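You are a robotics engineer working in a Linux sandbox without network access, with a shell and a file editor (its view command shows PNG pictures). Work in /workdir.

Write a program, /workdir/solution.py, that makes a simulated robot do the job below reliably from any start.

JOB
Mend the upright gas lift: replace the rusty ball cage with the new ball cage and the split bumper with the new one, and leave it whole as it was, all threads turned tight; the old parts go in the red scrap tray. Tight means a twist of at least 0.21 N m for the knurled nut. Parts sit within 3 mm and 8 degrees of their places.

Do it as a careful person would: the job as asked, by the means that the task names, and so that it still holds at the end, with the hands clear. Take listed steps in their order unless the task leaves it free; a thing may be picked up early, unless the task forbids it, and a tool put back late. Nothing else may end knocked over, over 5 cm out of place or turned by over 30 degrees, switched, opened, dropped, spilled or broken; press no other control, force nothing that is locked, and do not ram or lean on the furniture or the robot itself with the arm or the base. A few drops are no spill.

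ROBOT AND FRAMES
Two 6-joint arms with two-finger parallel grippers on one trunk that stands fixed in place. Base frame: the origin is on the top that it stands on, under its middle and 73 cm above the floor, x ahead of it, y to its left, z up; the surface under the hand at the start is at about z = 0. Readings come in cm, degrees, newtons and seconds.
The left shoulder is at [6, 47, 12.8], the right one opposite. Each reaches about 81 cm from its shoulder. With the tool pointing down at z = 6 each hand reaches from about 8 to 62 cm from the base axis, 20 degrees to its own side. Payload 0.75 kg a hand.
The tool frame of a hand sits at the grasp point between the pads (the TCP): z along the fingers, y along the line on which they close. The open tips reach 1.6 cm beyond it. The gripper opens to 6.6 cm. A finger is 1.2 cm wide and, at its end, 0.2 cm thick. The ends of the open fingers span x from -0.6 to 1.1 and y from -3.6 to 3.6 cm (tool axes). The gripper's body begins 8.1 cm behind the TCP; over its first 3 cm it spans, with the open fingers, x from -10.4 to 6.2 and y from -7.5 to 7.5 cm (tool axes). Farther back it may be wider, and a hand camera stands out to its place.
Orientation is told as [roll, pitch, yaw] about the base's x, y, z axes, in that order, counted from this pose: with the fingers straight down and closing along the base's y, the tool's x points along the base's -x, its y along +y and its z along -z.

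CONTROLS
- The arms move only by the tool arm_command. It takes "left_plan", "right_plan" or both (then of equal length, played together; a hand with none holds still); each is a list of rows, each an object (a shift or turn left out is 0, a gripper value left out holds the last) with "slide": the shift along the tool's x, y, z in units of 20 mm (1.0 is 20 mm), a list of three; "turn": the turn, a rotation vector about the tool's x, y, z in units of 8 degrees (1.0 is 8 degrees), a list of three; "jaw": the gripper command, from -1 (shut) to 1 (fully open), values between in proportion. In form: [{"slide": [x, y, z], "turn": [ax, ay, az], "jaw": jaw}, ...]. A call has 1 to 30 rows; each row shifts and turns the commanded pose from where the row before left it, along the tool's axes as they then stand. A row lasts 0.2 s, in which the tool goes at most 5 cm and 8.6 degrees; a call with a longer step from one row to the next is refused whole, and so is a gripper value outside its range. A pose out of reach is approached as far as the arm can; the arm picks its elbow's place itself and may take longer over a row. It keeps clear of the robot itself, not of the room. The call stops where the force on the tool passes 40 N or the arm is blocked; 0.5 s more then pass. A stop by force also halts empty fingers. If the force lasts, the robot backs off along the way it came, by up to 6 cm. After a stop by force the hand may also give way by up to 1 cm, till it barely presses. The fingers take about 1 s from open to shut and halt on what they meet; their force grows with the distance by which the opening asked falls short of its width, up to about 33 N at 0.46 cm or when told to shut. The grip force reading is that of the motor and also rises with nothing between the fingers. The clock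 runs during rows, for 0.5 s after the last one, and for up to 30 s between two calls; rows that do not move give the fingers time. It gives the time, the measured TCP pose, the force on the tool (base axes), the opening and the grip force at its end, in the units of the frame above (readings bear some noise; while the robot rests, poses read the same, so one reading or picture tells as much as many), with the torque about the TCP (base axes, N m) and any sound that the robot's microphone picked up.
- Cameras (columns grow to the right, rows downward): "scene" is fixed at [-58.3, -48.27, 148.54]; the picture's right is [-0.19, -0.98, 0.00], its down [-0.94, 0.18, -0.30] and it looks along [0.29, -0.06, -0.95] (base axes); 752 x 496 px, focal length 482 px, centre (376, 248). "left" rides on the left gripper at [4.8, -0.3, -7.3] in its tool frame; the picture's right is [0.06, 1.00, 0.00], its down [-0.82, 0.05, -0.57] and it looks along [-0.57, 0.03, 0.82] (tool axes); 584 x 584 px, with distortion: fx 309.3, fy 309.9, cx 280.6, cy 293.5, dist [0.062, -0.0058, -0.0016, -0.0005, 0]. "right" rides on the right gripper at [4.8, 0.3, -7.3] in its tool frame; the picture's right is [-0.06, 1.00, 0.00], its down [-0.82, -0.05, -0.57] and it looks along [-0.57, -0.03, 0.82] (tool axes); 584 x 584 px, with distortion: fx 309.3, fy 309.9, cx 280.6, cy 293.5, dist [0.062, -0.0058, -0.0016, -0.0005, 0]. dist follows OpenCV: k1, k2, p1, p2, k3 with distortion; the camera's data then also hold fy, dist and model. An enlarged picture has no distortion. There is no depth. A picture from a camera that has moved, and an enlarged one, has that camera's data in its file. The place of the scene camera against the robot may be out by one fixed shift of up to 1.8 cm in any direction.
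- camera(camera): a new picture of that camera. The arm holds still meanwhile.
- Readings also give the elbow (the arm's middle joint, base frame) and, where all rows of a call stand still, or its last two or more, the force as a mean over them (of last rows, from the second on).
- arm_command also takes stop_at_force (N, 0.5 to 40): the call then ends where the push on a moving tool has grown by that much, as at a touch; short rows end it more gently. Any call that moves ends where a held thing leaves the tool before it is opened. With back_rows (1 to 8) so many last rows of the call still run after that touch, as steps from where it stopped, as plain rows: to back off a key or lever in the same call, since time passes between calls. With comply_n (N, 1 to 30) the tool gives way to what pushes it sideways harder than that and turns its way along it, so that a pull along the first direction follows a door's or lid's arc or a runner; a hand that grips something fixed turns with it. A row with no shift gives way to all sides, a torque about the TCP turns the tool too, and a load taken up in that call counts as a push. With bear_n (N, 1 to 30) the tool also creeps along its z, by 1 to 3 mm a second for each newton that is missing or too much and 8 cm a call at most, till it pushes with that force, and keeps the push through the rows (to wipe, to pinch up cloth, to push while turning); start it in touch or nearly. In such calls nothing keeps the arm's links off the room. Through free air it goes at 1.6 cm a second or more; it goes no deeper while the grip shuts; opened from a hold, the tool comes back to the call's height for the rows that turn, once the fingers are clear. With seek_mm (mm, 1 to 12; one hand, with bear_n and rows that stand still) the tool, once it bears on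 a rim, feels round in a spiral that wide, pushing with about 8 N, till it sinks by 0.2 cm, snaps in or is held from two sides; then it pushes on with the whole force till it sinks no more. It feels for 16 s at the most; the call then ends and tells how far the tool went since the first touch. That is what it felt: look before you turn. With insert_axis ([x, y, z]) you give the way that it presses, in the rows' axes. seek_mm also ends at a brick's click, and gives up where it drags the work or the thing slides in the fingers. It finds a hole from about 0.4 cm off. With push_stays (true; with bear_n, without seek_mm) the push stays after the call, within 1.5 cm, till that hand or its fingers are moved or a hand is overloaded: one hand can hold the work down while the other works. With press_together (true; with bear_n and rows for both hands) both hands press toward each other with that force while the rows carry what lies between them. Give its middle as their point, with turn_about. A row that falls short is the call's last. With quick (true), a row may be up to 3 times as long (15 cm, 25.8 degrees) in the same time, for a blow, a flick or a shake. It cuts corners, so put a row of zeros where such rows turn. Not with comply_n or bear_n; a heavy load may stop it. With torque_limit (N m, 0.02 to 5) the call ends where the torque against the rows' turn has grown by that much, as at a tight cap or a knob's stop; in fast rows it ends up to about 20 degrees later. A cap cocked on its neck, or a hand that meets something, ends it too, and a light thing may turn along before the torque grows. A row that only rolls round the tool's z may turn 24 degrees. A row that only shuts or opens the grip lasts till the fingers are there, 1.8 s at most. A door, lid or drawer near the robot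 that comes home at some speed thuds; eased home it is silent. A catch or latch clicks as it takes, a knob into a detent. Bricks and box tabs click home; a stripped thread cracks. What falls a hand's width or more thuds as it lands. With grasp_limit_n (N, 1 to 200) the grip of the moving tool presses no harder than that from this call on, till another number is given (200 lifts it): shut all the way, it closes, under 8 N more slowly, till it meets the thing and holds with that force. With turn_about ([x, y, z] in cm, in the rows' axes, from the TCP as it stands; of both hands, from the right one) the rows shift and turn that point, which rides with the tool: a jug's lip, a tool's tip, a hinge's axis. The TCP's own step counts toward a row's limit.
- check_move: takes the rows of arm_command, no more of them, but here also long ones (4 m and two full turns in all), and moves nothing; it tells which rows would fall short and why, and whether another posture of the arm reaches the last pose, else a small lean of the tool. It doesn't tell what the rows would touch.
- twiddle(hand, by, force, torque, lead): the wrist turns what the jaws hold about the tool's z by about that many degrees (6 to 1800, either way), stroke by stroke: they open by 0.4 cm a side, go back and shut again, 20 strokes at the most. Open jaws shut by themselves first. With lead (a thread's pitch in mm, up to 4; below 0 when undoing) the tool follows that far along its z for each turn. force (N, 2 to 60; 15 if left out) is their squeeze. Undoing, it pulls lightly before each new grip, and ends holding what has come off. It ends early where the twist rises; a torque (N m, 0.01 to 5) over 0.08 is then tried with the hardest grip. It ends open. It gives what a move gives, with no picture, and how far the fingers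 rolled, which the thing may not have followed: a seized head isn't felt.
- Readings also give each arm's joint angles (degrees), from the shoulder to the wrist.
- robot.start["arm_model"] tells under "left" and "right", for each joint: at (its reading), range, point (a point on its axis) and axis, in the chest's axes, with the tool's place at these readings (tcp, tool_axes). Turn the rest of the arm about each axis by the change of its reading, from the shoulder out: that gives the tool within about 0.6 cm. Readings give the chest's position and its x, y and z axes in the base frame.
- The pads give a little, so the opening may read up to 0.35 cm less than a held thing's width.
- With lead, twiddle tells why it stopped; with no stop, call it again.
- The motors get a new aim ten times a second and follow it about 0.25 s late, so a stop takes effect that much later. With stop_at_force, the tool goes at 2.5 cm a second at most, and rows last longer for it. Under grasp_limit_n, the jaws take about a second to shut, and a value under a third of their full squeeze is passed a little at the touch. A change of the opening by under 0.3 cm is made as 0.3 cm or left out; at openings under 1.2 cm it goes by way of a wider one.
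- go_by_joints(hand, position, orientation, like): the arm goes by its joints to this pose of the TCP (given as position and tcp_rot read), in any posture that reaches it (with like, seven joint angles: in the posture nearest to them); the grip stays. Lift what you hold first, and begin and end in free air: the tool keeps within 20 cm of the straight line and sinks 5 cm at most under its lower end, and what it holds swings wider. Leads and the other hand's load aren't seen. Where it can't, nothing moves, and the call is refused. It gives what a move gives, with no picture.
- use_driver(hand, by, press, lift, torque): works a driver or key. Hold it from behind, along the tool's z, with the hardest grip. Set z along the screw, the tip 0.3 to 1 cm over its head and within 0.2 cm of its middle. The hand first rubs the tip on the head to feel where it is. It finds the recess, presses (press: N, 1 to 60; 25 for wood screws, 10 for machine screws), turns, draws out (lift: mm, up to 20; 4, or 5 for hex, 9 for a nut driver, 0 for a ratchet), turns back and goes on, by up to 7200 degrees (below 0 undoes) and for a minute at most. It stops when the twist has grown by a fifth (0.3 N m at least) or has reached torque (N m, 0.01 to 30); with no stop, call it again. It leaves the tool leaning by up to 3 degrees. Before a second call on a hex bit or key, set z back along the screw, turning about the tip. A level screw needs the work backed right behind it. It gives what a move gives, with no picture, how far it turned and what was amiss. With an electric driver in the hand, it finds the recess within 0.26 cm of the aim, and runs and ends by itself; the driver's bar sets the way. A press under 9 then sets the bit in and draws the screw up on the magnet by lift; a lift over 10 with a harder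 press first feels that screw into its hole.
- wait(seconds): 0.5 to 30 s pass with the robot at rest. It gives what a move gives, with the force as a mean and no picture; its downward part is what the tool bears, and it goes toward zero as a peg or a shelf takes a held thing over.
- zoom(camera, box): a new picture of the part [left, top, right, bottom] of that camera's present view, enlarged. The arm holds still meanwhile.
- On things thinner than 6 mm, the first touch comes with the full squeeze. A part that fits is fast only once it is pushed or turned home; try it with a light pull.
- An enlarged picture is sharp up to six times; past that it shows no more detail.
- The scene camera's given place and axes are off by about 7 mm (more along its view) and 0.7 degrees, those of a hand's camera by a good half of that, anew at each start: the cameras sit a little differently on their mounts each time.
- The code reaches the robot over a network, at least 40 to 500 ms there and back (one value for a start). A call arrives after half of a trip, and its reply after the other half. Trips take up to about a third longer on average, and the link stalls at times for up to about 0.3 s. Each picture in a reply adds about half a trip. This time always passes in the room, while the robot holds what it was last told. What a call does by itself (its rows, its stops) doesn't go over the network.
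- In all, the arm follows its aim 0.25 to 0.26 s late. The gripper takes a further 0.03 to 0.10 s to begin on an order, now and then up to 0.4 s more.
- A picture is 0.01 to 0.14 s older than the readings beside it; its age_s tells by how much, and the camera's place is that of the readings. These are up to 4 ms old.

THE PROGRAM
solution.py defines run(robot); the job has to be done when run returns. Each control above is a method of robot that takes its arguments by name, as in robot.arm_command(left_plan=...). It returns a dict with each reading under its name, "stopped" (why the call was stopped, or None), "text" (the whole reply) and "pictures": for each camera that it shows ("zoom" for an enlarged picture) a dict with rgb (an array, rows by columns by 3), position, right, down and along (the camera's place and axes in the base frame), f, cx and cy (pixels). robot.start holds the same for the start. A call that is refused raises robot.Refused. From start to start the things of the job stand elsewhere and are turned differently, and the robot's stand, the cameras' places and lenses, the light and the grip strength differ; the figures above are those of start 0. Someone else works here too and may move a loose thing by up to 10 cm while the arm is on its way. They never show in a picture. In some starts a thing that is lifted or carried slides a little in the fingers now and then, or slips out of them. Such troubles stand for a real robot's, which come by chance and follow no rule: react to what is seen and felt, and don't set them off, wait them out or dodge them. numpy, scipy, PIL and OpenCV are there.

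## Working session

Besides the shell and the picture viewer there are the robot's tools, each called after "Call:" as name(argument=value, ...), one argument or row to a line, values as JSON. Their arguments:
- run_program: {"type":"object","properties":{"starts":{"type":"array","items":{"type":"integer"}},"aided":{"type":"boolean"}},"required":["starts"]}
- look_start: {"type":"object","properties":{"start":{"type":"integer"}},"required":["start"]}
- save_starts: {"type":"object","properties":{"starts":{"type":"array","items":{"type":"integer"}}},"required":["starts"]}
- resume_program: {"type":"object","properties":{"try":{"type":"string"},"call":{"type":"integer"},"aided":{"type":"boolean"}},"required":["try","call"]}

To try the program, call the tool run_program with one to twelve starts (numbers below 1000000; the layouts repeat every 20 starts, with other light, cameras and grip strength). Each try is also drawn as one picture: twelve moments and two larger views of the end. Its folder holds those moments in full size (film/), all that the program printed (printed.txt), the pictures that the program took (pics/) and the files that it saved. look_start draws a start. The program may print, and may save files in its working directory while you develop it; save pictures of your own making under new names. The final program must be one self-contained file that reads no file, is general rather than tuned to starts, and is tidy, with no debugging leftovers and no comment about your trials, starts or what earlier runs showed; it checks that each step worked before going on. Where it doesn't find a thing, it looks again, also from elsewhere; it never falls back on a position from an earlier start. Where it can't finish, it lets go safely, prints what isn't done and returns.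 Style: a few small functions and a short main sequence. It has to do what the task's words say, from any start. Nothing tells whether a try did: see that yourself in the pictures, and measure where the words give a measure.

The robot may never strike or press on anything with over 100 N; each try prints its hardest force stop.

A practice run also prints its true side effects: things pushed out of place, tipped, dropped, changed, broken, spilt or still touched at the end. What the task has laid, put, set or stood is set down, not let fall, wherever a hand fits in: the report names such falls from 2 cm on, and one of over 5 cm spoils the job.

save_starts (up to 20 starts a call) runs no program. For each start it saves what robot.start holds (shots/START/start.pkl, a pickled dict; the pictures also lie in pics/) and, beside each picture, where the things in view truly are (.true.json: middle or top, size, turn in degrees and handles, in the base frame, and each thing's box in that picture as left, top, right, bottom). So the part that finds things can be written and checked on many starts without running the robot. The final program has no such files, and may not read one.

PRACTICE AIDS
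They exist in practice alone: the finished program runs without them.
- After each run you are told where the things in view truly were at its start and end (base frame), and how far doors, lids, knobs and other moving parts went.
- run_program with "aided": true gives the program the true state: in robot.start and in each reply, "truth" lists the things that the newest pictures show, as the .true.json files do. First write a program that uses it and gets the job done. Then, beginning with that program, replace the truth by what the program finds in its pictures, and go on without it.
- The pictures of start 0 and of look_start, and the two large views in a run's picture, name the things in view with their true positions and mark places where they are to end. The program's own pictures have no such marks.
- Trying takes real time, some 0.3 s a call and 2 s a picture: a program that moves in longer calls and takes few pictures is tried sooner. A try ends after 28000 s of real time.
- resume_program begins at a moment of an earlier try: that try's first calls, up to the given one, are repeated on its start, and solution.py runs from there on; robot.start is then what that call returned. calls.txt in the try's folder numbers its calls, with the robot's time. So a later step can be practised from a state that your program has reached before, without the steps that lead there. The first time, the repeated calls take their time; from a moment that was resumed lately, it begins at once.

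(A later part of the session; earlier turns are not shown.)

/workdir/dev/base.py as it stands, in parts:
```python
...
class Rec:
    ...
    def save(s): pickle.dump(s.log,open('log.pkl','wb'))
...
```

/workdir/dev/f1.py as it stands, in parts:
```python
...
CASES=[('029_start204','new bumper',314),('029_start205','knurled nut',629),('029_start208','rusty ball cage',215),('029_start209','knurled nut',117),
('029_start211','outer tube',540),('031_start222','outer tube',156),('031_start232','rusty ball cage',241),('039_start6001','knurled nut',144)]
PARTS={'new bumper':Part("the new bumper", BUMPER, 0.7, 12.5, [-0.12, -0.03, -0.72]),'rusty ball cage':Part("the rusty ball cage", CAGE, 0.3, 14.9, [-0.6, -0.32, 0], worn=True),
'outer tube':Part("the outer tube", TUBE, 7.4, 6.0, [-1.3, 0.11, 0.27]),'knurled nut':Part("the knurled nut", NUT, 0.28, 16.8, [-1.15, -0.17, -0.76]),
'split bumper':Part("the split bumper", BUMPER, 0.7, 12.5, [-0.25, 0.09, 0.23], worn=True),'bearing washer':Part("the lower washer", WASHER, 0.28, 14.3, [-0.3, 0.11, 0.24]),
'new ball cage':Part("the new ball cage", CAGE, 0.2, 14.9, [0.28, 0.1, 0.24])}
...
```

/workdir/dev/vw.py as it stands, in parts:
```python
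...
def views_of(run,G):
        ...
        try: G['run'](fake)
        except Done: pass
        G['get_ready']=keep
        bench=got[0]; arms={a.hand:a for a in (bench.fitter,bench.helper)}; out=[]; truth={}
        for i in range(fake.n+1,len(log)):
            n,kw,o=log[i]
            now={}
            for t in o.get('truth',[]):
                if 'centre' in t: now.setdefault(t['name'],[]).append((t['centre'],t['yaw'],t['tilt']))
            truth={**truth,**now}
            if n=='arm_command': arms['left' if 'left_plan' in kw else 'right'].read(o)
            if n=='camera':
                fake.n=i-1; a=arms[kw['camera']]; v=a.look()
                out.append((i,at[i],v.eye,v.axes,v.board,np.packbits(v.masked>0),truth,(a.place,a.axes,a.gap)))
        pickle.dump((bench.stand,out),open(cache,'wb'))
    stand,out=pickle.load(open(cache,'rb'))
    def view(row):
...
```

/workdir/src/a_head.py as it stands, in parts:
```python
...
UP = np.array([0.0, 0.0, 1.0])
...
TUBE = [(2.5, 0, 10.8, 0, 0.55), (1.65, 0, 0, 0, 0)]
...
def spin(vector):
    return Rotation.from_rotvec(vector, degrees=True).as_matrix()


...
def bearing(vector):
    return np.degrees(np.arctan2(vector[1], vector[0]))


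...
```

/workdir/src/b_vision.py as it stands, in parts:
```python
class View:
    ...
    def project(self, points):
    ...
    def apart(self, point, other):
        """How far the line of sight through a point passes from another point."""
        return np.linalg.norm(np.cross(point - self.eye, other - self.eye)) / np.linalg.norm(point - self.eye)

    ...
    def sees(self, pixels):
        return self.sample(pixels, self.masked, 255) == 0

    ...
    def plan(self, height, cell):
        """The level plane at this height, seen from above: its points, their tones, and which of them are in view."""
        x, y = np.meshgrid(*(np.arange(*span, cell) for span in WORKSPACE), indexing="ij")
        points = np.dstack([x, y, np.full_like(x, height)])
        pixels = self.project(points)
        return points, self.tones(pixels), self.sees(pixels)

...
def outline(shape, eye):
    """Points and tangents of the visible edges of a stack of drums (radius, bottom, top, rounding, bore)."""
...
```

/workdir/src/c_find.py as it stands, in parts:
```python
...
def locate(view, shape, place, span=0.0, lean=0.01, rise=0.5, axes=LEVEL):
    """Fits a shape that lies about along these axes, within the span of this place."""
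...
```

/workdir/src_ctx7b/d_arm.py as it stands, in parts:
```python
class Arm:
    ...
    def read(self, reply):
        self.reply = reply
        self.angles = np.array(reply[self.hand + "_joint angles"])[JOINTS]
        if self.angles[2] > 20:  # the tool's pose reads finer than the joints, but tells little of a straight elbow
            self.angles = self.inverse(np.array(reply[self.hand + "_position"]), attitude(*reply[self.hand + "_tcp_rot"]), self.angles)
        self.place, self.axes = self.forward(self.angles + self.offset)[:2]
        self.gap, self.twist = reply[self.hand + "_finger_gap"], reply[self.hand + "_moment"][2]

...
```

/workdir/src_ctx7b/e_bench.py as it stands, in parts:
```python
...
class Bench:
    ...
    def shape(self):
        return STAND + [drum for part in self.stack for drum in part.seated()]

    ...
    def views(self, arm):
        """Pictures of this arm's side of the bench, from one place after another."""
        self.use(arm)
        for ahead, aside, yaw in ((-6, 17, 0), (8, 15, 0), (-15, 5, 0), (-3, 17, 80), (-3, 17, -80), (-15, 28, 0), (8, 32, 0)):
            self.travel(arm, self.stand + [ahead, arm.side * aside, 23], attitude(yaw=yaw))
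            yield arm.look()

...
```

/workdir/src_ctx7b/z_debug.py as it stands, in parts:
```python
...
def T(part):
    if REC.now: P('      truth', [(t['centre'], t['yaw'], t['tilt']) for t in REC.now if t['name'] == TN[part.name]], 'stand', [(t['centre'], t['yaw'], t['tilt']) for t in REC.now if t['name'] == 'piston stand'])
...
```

View /tmp/m.png

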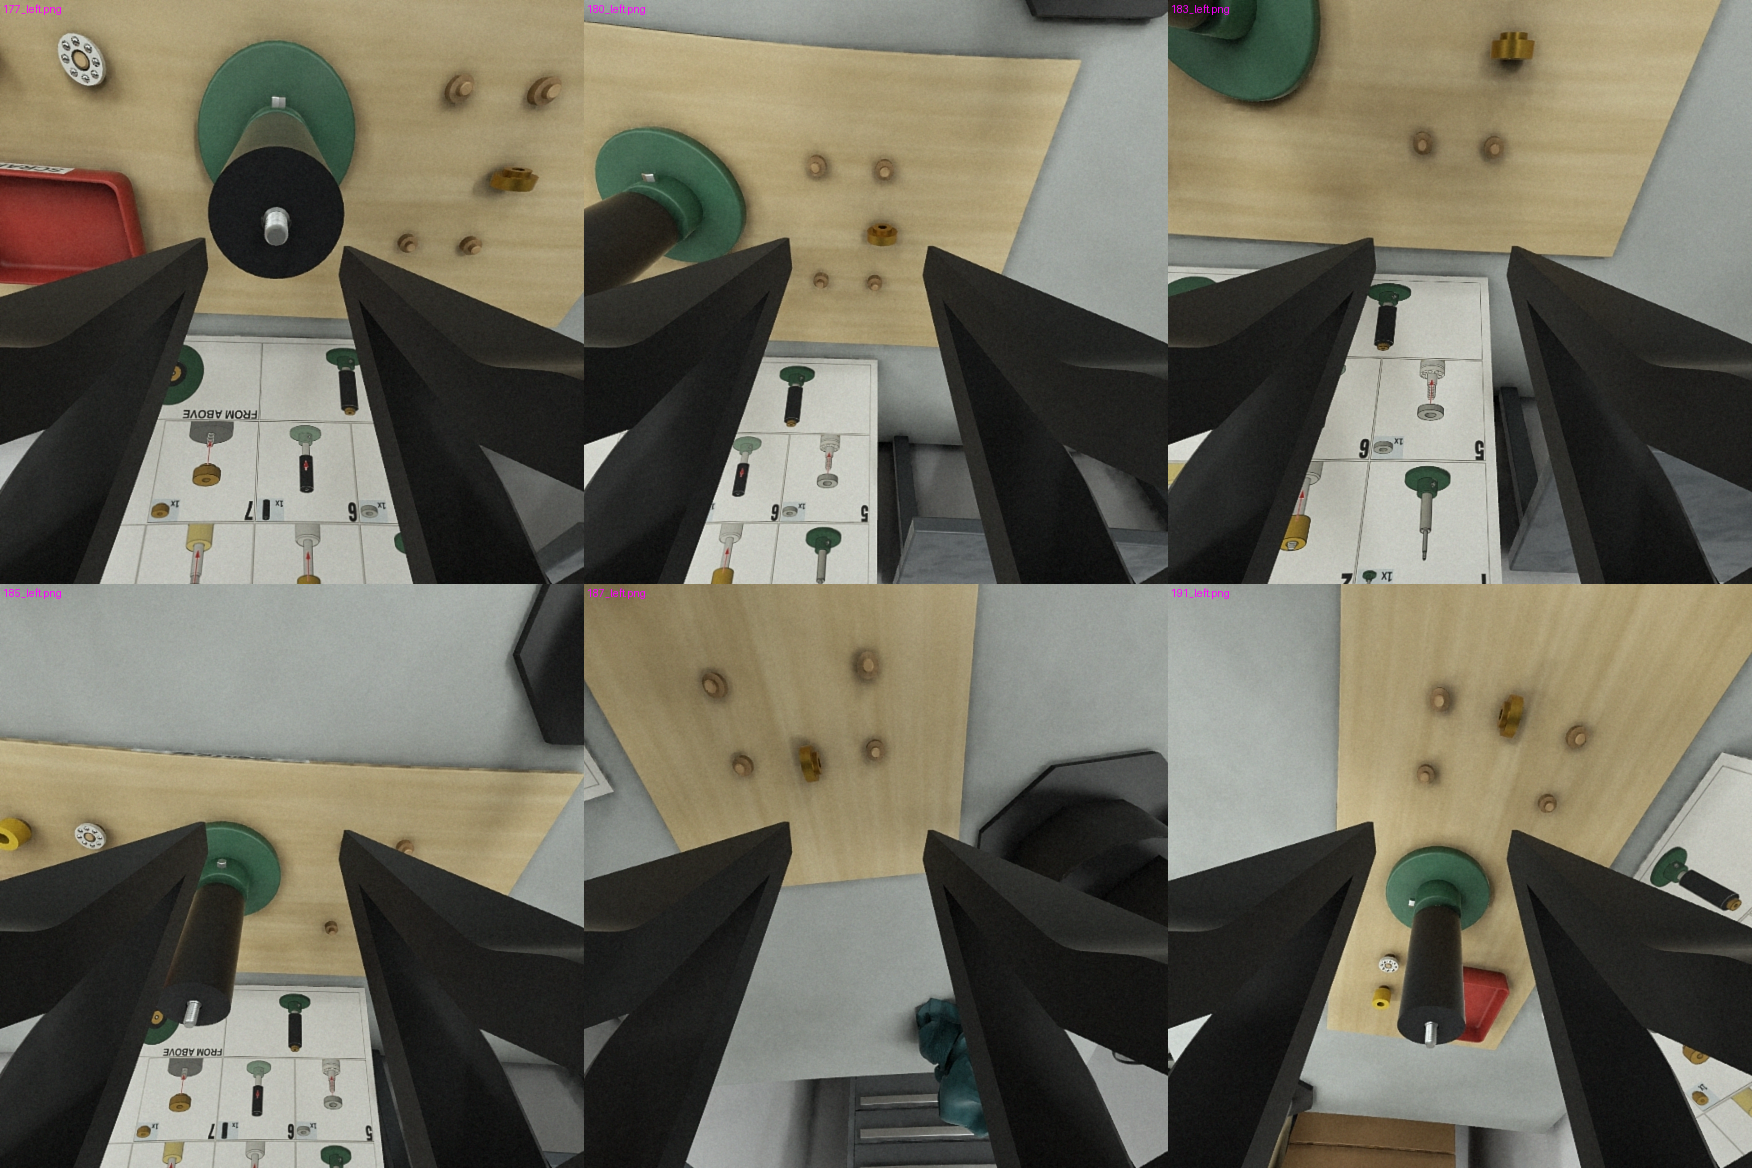

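```bash
cd /workdir && sed -i "s/if 'centre' in t: now/if 'tilt' in t: now/" dev/vw.py && rm /tmp/m.png && time python3 dev/f1.py
```

```text
real	1m10.487s
user	1m5.591s
sys	0m3.554s
```

View /tmp/m.png

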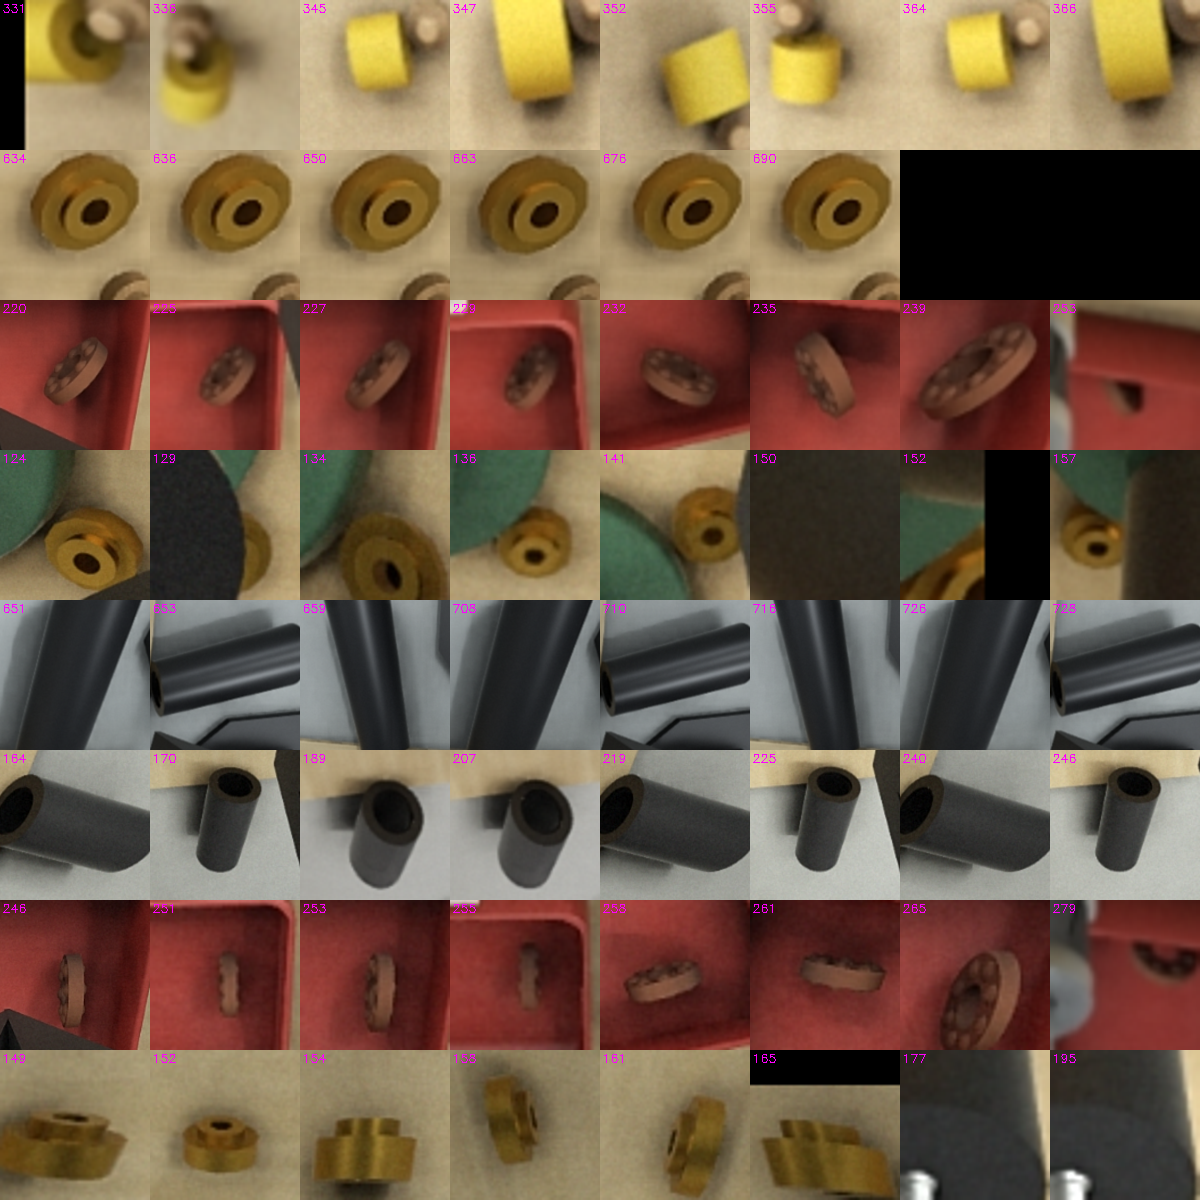

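```bash
cd /workdir && cat > dev/f2.py <<'E'
__name__='x'; exec(open('/workdir/dev/f1.py').read())
import time
def peaks(points, score, least, count):
    best = (score == cv2.dilate(score, np.ones((21, 21), np.uint8))) & (score > least)
    o=np.argsort(-score[best])[:count]
    return points[best][o], score[best][o]
def patches(view, tone, size, height):
    cell = 0.2
    points, tones, seen = view.plan(height, cell)
    off = (np.dstack([tones.mean(2), np.diff(tones)]) - tone) / [0.9, 0.22, 0.22]
    alike = np.exp(-(off ** 2).sum(2))
    near, far = (cv2.GaussianBlur(alike*seen, (0, 0), share * size / cell) / (cv2.GaussianBlur(seen*1.0, (0, 0), share * size / cell)+1e-3) for share in (0.6, 1.5))
    return peaks(points, (near-far)*seen, 0.1, 3)
FALLEN=[spin(UP*h)@spin([0,t,0]) for h in range(-80,100,20) for t in (90,)]
def search_views(rows,first):
    return [r for r in rows if r[0]>first and 23.3<r[7][0][2]<25][:14]
if len(sys.argv)>1 and sys.argv[1]=='a':
  for run_,name,first in CASES:
    stand,rows,view=views_of(run_,G); part=PARTS[name]; mid=(part.shape[0][1]+part.height)/2
    print('==',run_,name)
    for r in search_views(rows,first):
        v=view(r); c=np.array(r[6][name][0][0]); vis=v.sees(v.project(c)[None,None])[0,0]
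        pts,sc=patches(v,part.tone,part.radius,stand[2]+part.radius)
        s=''
        for p,q in zip(pts,sc):
            f=max((locate(v,part.shape[:1],p-mid*a[:,2],part.radius,3,1,a) for a in FALLEN),key=lambda f:f[2])
            s+=' | %s%.2f m%.2f e%.1f'%('*' if v.apart(p,c)<part.radius*1.5 else ' ',q,f[2],np.linalg.norm(f[0]+mid*f[1][:,2]-c))
        if s or vis: print(r[0],'vis' if vis else '   ','%2.0f'%np.linalg.norm(c-v.eye),s)
E
time python3 dev/f2.py a
```

```text
== 029_start204 new bumper
327     49  |  0.15 m0.65 e34.4
331 vis 43  | *0.38 m0.95 e1.3 |  0.22 m0.77 e34.5
336 vis 53  | *0.38 m0.85 e1.2 |  0.10 m0.73 e34.1
340     61  |  0.16 m0.46 e34.9
345 vis 30  | *0.46 m0.90 e0.9
347 vis 29  | *0.43 m0.87 e0.8
352 vis 29  | *0.42 m0.98 e0.9
355 vis 31  | *0.43 m0.89 e0.9
357     35  | *0.15 m0.94 e0.8
== 029_start205 knurled nut
== 029_start208 rusty ball cage
225 vis 34  | *0.34 m0.94 e1.3
227 vis 31  | *0.29 m0.90 e0.7
229 vis 41  | *0.29 m0.95 e1.6 |  0.10 m0.43 e12.0
232 vis 32  | *0.30 m0.91 e0.7
235 vis 31  | *0.26 m0.86 e1.2 |  0.13 m0.57 e54.2 |  0.12 m0.72 e9.9
237     42  |  0.13 m0.68 e12.9 |  0.12 m0.72 e12.2 |  0.11 m0.48 e11.8
239 vis 34  | *0.33 m0.91 e0.5
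253 vis 46  | *0.14 m0.48 e2.4 |  0.13 m0.44 e15.1 |  0.13 m0.81 e12.6
255     57  |  0.11 m0.74 e32.5
== 029_start209 knurled nut
134 vis 31  | *0.38 m0.79 e2.5
136 vis 38  | *0.26 m0.71 e0.8 |  0.14 m0.77 e25.8
141 vis 35  | *0.34 m0.78 e1.8 |  0.19 m0.80 e27.0
150 vis 40 
152 vis 40  | *0.27 m0.67 e1.5
157 vis 42  | *0.24 m0.67 e1.5
== 029_start211 outer tube
647     31  | *0.44 m0.67 e1.8 |  0.37 m0.32 e13.1 |  0.25 m0.40 e47.2
649     37  |  0.11 m0.55 e39.8
651 vis 35  | *0.41 m0.37 e1.9 |  0.27 m0.43 e47.2
653 vis 35  | *0.30 m0.35 e1.7 |  0.26 m0.47 e10.4 |  0.25 m0.34 e5.8
656     32  |  0.37 m0.65 e96.1 | *0.30 m0.53 e4.5 |  0.28 m0.42 e69.5
659 vis 30  | *0.41 m0.33 e1.7 |  0.26 m0.29 e17.4 |  0.24 m0.32 e9.8
666     49  |  0.11 m0.43 e57.3 |  0.10 m0.48 e46.9
668     53  |  0.11 m0.42 e56.5 |  0.10 m0.31 e42.2
670     41  |  0.24 m0.43 e45.5 |  0.24 m0.42 e49.6 |  0.10 m0.39 e61.1
673     54  |  0.32 m0.53 e31.6 |  0.25 m0.48 e35.6 |  0.13 m0.61 e40.9
676     48  |  0.24 m0.43 e95.4 |  0.10 m0.51 e50.3
678     58  |  0.41 m0.37 e71.2 |  0.16 m0.71 e49.2
== 031_start222 outer tube
164 vis 35  | *0.38 m0.64 e0.5 |  0.27 m0.35 e39.8 |  0.24 m0.44 e11.8
166     36  |  0.31 m0.51 e6.6 |  0.27 m0.42 e36.5 |  0.10 m0.41 e44.8
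168     46  |  0.40 m0.54 e18.2 | *0.28 m0.75 e0.5 |  0.26 m0.37 e39.4
170 vis 37  | *0.40 m0.85 e0.5 | *0.39 m0.61 e0.3 |  0.26 m0.43 e19.0
173     32  |  0.22 m0.42 e38.3 |  0.21 m0.62 e54.0 |  0.20 m0.56 e109.1
175     34  | *0.46 m0.86 e0.9 |  0.27 m0.40 e18.6 |  0.23 m0.42 e10.9
177     29  | *0.34 m0.47 e6.5 |  0.17 m0.42 e33.5
182     60  |  0.17 m0.40 e29.8
186     58  |  0.13 m0.42 e42.5
189 vis 65  |  0.32 m0.50 e17.4 |  0.31 m0.50 e23.1 | *0.29 m0.95 e1.0
192     56  |  0.25 m0.49 e91.0 |  0.24 m0.48 e107.8 |  0.17 m0.39 e95.8
== 031_start232 rusty ball cage
251 vis 33  | *0.20 m0.97 e0.6
253 vis 30  | *0.24 m0.86 e1.1
255 vis 40  | *0.16 m0.99 e0.4 |  0.11 m0.50 e11.0
258 vis 31  | *0.25 m0.85 e0.9
261 vis 31  | *0.20 m0.92 e1.3 |  0.12 m0.82 e55.8 |  0.12 m0.80 e53.0
263     41  |  0.10 m0.73 e12.1 |  0.10 m0.63 e11.3 |  0.10 m0.71 e11.8
265 vis 33  | *0.27 m0.95 e1.0
279 vis 49  | *0.16 m0.57 e1.8 |  0.14 m0.55 e13.4 |  0.11 m0.76 e49.7
281     59  |  0.11 m0.72 e34.8
== 039_start6001 knurled nut
152 vis 31  | *0.22 m0.96 e0.9
154 vis 28  | *0.18 m0.87 e0.7
156     38  |  0.11 m0.72 e39.0
158 vis 29  | *0.25 m0.84 e0.8
161 vis 29  | *0.25 m0.87 e1.2 |  0.17 m0.82 e40.6
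163     36  | *0.10 m0.69 e1.4
165 vis 31  | *0.23 m0.87 e0.9
174     48  |  0.12 m0.62 e40.2
177 vis 50 
180     43  |  0.11 m0.58 e39.8
real	1m7.831s
user	1m3.422s
sys	0m8.780s
```

```bash
cd /workdir && cat >> dev/f2.py <<'E'
FALLEN=[spin(UP*h)@spin([0,t,0]) for h in range(-90,90,15) for t in (-75,-50,-25,25,50,75,90)]
if len(sys.argv)>1 and sys.argv[1]=='b':
  for run_,name,first in CASES[int(sys.argv[2])::2]:
    stand,rows,view=views_of(run_,G); part=PARTS[name]; mid=(part.shape[0][1]+part.height)/2
    rs=search_views(rows,first); views=[view(r) for r in rs]
    if not rs: continue
    t0=time.time(); c=np.array(rs[-1][6][name][0][0]); out=['== %s %s %s'%(run_,name,rs[-1][6][name])]
    cand=sorted(((q,i,p) for i,v in enumerate(views) for p,q in zip(*patches(v,part.tone,part.radius,stand[2]+part.radius))),key=lambda c:-c[0])[:8]
    for q,i,p in cand:
        place,axes,m=max((locate(views[i],part.shape[:1],p-mid*a[:,2],part.radius,3,1,a) for a in FALLEN),key=lambda f:f[2])
        sc=[]
        for pl,ax in ((place,axes),(place+2*mid*axes[:,2],axes@spin([0,180,0]))):
            sc.append(sum(max(0,locate(v,part.shape,pl,1,3,1,ax)[2]-0.6) for v in views))
        out.append('%d %.2f m%.2f e%.1f head %.0f tilt %.0f  score %.2f %.2f'%(rs[i][0],q,m,np.linalg.norm(place+mid*axes[:,2]-c),bearing(axes[:,2]),np.degrees(np.arccos(axes[2,2])),*sc))
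    print('\n'.join(out),'t%.0f'%(time.time()-t0))
E
export OMP_NUM_THREADS=1; python3 dev/f2.py b 0 > /tmp/o0 & python3 dev/f2.py b 1 > /tmp/o1; wait; cat /tmp/o0 /tmp/o1
```

```text
== 029_start204 new bumper [([27.2, -7.8, 2.4], -176.0, 90)]
345 0.46 m0.85 e0.8 head -88 tilt 83  score 1.63 1.96
347 0.43 m0.88 e1.6 head -87 tilt 84  score 1.81 1.92
355 0.43 m0.90 e0.9 head -86 tilt 89  score 1.67 1.99
352 0.42 m0.98 e0.9 head -85 tilt 90  score 2.25 1.91
331 0.38 m0.95 e1.4 head -83 tilt 90  score 1.88 1.99
336 0.38 m0.86 e1.2 head -81 tilt 89  score 1.78 1.64
331 0.22 m0.77 e34.4 head 16 tilt 90  score 0.17 0.02
340 0.16 m0.55 e35.8 head -61 tilt 73  score 0.00 0.03 t57
== 029_start208 rusty ball cage [([37.5, 0.0, 2.8], 136.0, 90)]
225 0.34 m0.91 e0.8 head 46 tilt 91  score 1.82 1.53
239 0.33 m0.92 e0.6 head 45 tilt 90  score 1.54 1.54
232 0.30 m0.93 e0.5 head 45 tilt 90  score 1.85 1.54
227 0.29 m0.91 e0.6 head 46 tilt 90  score 1.83 1.52
229 0.29 m0.93 e1.3 head 46 tilt 90  score 1.82 1.57
235 0.26 m0.86 e1.2 head 46 tilt 90  score 1.56 1.56
253 0.14 m0.76 e1.5 head -92 tilt 40  score 0.22 0.27
235 0.13 m0.73 e52.2 head -98 tilt 27  score 0.22 0.21 t39
== 029_start211 outer tube [([12.9, 31.3, 2.4], -81.0, 90)]
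647 0.44 m0.72 e4.5 head 89 tilt 74  score 0.07 0.07
659 0.41 m0.57 e3.9 head 144 tilt 22  score 0.00 0.00
678 0.41 m0.56 e69.6 head 74 tilt 26  score 0.00 0.00
651 0.41 m0.56 e2.4 head 14 tilt 75  score 0.00 0.00
656 0.37 m0.67 e98.0 head 14 tilt 85  score 0.06 0.07
647 0.37 m0.53 e11.0 head -60 tilt 25  score 0.00 0.00
673 0.32 m0.57 e31.6 head 15 tilt 76  score 0.00 0.00
653 0.30 m0.58 e4.3 head -59 tilt 27  score 0.00 0.00 t67
== 031_start232 rusty ball cage [([37.8, -0.4, 2.8], 0.0, 90)]
265 0.27 m0.96 e1.2 head 86 tilt 90  score 1.70 1.31
258 0.25 m0.84 e1.0 head 96 tilt 79  score 1.53 1.10
253 0.24 m0.80 e1.2 head 96 tilt 78  score 1.48 1.17
251 0.20 m0.97 e0.7 head 90 tilt 86  score 2.04 1.72
261 0.20 m0.97 e1.4 head -90 tilt 90  score 1.71 1.96
255 0.16 m0.95 e0.5 head -93 tilt 89  score 1.85 2.01
279 0.16 m0.80 e1.4 head -124 tilt 51  score 0.23 0.20
279 0.14 m0.83 e13.0 head -94 tilt 28  score 0.20 0.15 t35
== 029_start209 knurled nut [([35.8, 19.6, 1.9], 6.0, 180)]
134 0.38 m0.71 e2.1 head 179 tilt 25  score 0.26 0.14
141 0.34 m0.82 e1.3 head 120 tilt 27  score 0.34 0.15
152 0.27 m0.76 e2.6 head -3 tilt 76  score 0.24 0.22
136 0.26 m0.81 e0.9 head 16 tilt 91  score 0.13 0.16
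157 0.24 m0.81 e1.8 head 160 tilt 85  score 0.18 0.10
141 0.19 m0.81 e26.7 head -33 tilt 90  score 0.07 0.11
136 0.14 m0.66 e26.7 head 44 tilt 94  score 0.00 0.01 t50
== 031_start222 outer tube [([26.7, 50.7, 3.0], -9.0, 98)]
175 0.46 m0.84 e1.0 head 78 tilt 94  score 1.46 0.42
168 0.40 m0.67 e17.9 head 45 tilt 90  score 0.00 0.00
170 0.40 m0.70 e0.3 head -101 tilt 78  score 0.74 1.84
170 0.39 m0.68 e0.7 head -100 tilt 74  score 0.48 1.14
164 0.38 m0.76 e0.5 head -103 tilt 81  score 0.90 1.84
177 0.34 m0.56 e6.1 head -90 tilt 92  score 0.23 0.32
189 0.32 m0.61 e16.8 head -179 tilt 76  score 0.30 0.01
166 0.31 m0.51 e6.3 head -31 tilt 50  score 0.00 0.00 t62
== 039_start6001 knurled nut [([32.1, 33.3, 2.6], -88.0, 90)]
158 0.25 m0.84 e0.8 head 2 tilt 92  score 1.21 0.68
161 0.25 m0.87 e1.2 head 2 tilt 90  score 1.19 0.67
165 0.23 m0.87 e0.9 head 1 tilt 91  score 1.24 0.68
152 0.22 m0.96 e0.9 head 2 tilt 89  score 1.20 0.63
154 0.18 m0.87 e0.7 head 2 tilt 91  score 1.21 0.64
161 0.17 m0.76 e40.7 head -1 tilt 79  score 0.10 0.02
174 0.12 m0.70 e39.2 head 70 tilt 91  score 0.00 0.01
156 0.11 m0.70 e39.2 head -90 tilt 74  score 0.00 0.04 t52
```

```bash
cd /workdir && cat > /tmp/t.py <<'E'
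import sys; sys.argv=['x']; exec(open('/workdir/dev/f2.py').read())
stand,rows,view=views_of('029_start211',G); ims=[]
for r in search_views(rows,540)[:6]:
    v=view(r); print(r[0],r[6]['outer tube'],v.eye)
    c,yaw,_=r[6]['outer tube'][0]; ax=spin(UP*(yaw+90))@spin([0,90,0]); pl=np.array(c)-5.4*ax[:,2]
    im=v.rgb.copy()
    for u in v.project(pl+outline(TUBE,ax.T@(v.eye-pl))[0]@ax.T): cv2.circle(im,(int(u[0]),int(u[1])),1,(255,0,0))
    ims.append(cv2.resize(im,(440,440),interpolation=cv2.INTER_AREA))
Image.fromarray(np.vstack([np.hstack(ims[:3]),np.hstack(ims[3:])])).save('/tmp/m.png')
E
python3 /tmp/t.py
```

```text
647 [([12.9, 31.3, 2.4], -81.0, 90)] [19.69 25.33 31.83]
649 [([12.9, 31.3, 2.4], -81.0, 90)] [33.73 23.52 31.54]
651 [([12.9, 31.3, 2.4], -81.0, 90)] [10.46 13.15 31.65]
653 [([12.9, 31.3, 2.4], -81.0, 90)] [27.24 20.53 31.92]
656 [([12.9, 31.3, 2.4], -81.0, 90)] [26.84 30.79 31.51]
659 [([12.9, 31.3, 2.4], -81.0, 90)] [10.42 36.5  31.88]
```

View /tmp/m.png

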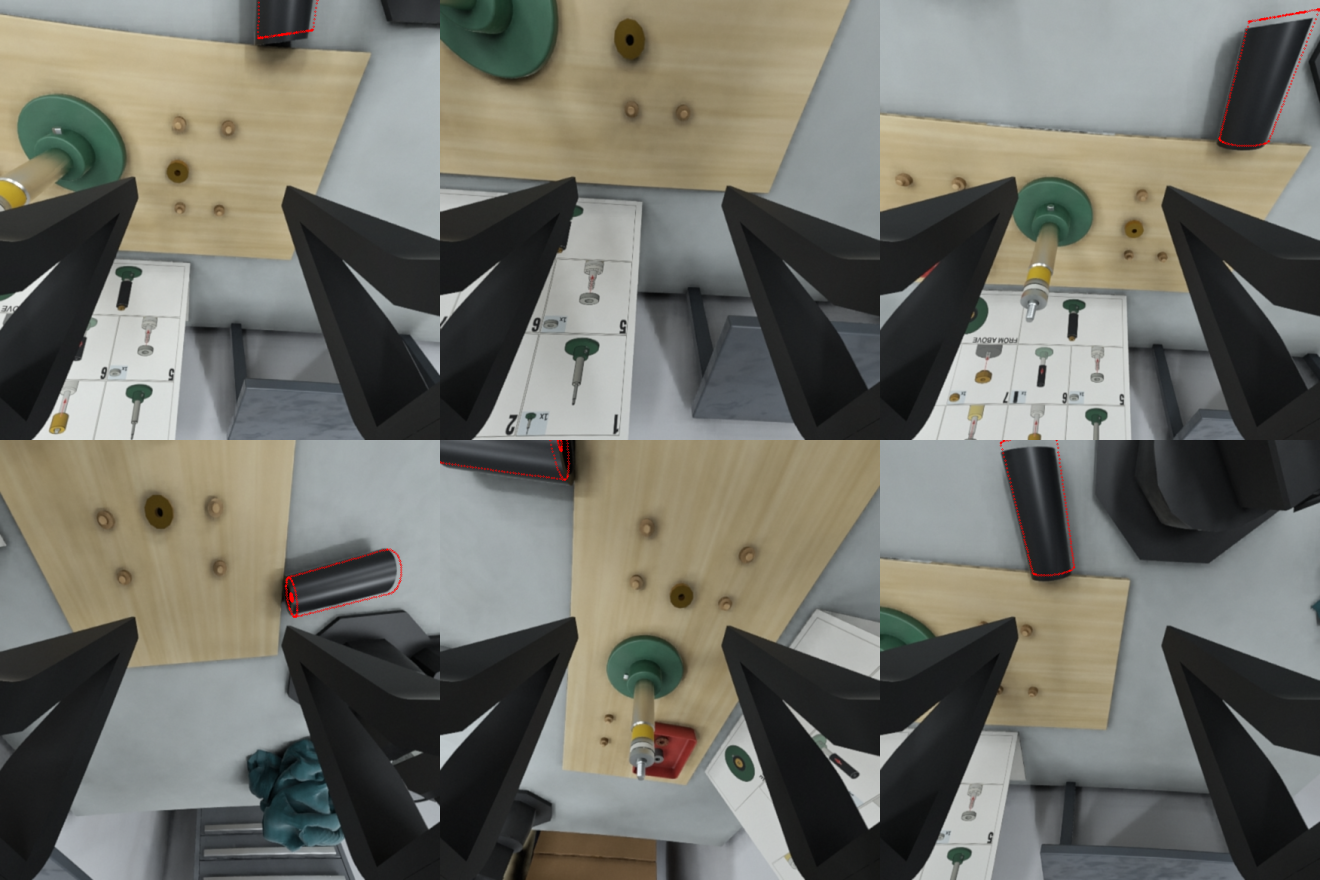

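```bash
cd /workdir && cat >> dev/f2.py <<'E'
if len(sys.argv)>1 and sys.argv[1]=='c':
  for run_,name,first in CASES[int(sys.argv[2])::2]:
    stand,rows,view=views_of(run_,G); part=PARTS[name]; mid=(part.shape[0][1]+part.height)/2
    step,tilts=(6,(81,90,99)) if part.shape is TUBE else (20,(-55,-25,25,55,90))
    FALLEN=[spin(UP*h)@spin([0,t,0]) for h in range(-80,100,step) for t in tilts]
    rs=search_views(rows,first); views=[view(r) for r in rs]
    if not rs: continue
    t0=time.time(); c=np.array(rs[-1][6][name][0][0]); out=['== %s %s %s'%(run_,name,rs[-1][6][name])]
    cand=sorted(((q,i,p) for i,v in enumerate(views) for p,q in zip(*patches(v,part.tone,part.radius,stand[2]+part.radius-.5))),key=lambda c:-c[0])[:8]
    for q,i,p in cand:
        place,axes,m=max((locate(views[i],part.shape[:1],p-mid*a[:,2],part.radius*1.2,3,1,a) for a in FALLEN),key=lambda f:f[2])
        sc=[]
        for pl,ax in ((place,axes),(place+2*mid*axes[:,2],axes@spin([0,180,0]))):
            sc.append(sum(max(0,locate(v,part.shape,pl,1,3,1,ax)[2]-0.6) for v in views))
        out.append('%d %.2f m%.2f e%.1f head %.0f tilt %.0f  score %.2f %.2f'%(rs[i][0],q,m,np.linalg.norm(place+mid*axes[:,2]-c),bearing(axes[:,2]),np.degrees(np.arccos(axes[2,2])),*sc))
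    print('\n'.join(out if part.shape is TUBE else out[:4]),'t%.0f'%(time.time()-t0))
E
export OMP_NUM_THREADS=1; python3 dev/f2.py c 0 > /tmp/o0 & python3 dev/f2.py c 1 > /tmp/o1; wait; cat /tmp/o0 /tmp/o1
```

```text
== 029_start204 new bumper [([27.2, -7.8, 2.4], -176.0, 90)]
345 0.46 m0.94 e1.0 head -87 tilt 83  score 1.45 1.48
355 0.43 m0.91 e0.9 head -84 tilt 89  score 1.67 1.97
347 0.42 m0.90 e1.3 head -82 tilt 87  score 1.81 1.55 t39
== 029_start208 rusty ball cage [([37.5, 0.0, 2.8], 136.0, 90)]
225 0.34 m0.95 e1.6 head 43 tilt 90  score 1.88 1.56
239 0.34 m0.86 e1.0 head 44 tilt 90  score 1.57 1.56
232 0.31 m0.91 e1.0 head 43 tilt 90  score 1.56 1.57 t31
== 029_start211 outer tube [([12.9, 31.3, 2.4], -81.0, 90)]
647 0.44 m0.71 e1.0 head 9 tilt 90  score 0.72 1.32
659 0.41 m0.75 e0.7 head 8 tilt 89  score 0.87 1.05
678 0.41 m0.61 e72.9 head 42 tilt 101  score 0.00 0.00
651 0.41 m0.78 e0.5 head 8 tilt 90  score 0.57 1.14
656 0.39 m0.73 e98.2 head 12 tilt 87  score 0.23 0.17
647 0.36 m0.48 e9.7 head 90 tilt 99  score 0.06 0.00
673 0.32 m0.56 e33.1 head 22 tilt 81  score 0.00 0.00
653 0.31 m0.64 e1.8 head -1 tilt 105  score 0.00 0.18 t65
== 031_start232 rusty ball cage [([37.8, -0.4, 2.8], 0.0, 90)]
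265 0.28 m0.97 e1.1 head 87 tilt 90  score 1.89 1.33
258 0.25 m0.86 e1.2 head 87 tilt 90  score 1.99 1.76
253 0.25 m0.89 e1.2 head 86 tilt 90  score 2.02 1.65 t30
== 029_start209 knurled nut [([35.8, 19.6, 1.9], 6.0, 180)]
134 0.38 m0.74 e2.4 head 37 tilt 93  score 0.19 0.15
141 0.36 m0.85 e1.3 head 104 tilt 27  score 0.41 0.15
152 0.27 m0.71 e2.6 head -18 tilt 88  score 0.07 0.01 t34
== 031_start222 outer tube [([26.7, 50.7, 3.0], -9.0, 98)]
175 0.45 m0.97 e1.0 head 76 tilt 98  score 1.46 0.71
168 0.40 m0.61 e17.2 head 45 tilt 91  score 0.00 0.04
170 0.40 m0.95 e0.5 head 77 tilt 98  score 1.83 0.88
170 0.39 m0.94 e0.5 head 77 tilt 98  score 1.83 0.87
164 0.38 m0.97 e0.5 head 77 tilt 98  score 1.84 0.87
177 0.36 m0.52 e2.0 head -25 tilt 89  score 0.00 0.04
189 0.32 m0.67 e16.9 head 2 tilt 103  score 0.07 0.19
166 0.32 m0.60 e6.6 head 1 tilt 92  score 0.00 0.00 t61
== 039_start6001 knurled nut [([32.1, 33.3, 2.6], -88.0, 90)]
158 0.26 m0.85 e0.9 head 2 tilt 92  score 1.21 0.69
161 0.24 m0.86 e1.2 head 2 tilt 90  score 1.21 0.65
152 0.23 m0.95 e1.0 head 2 tilt 89  score 1.25 0.63 t31
```

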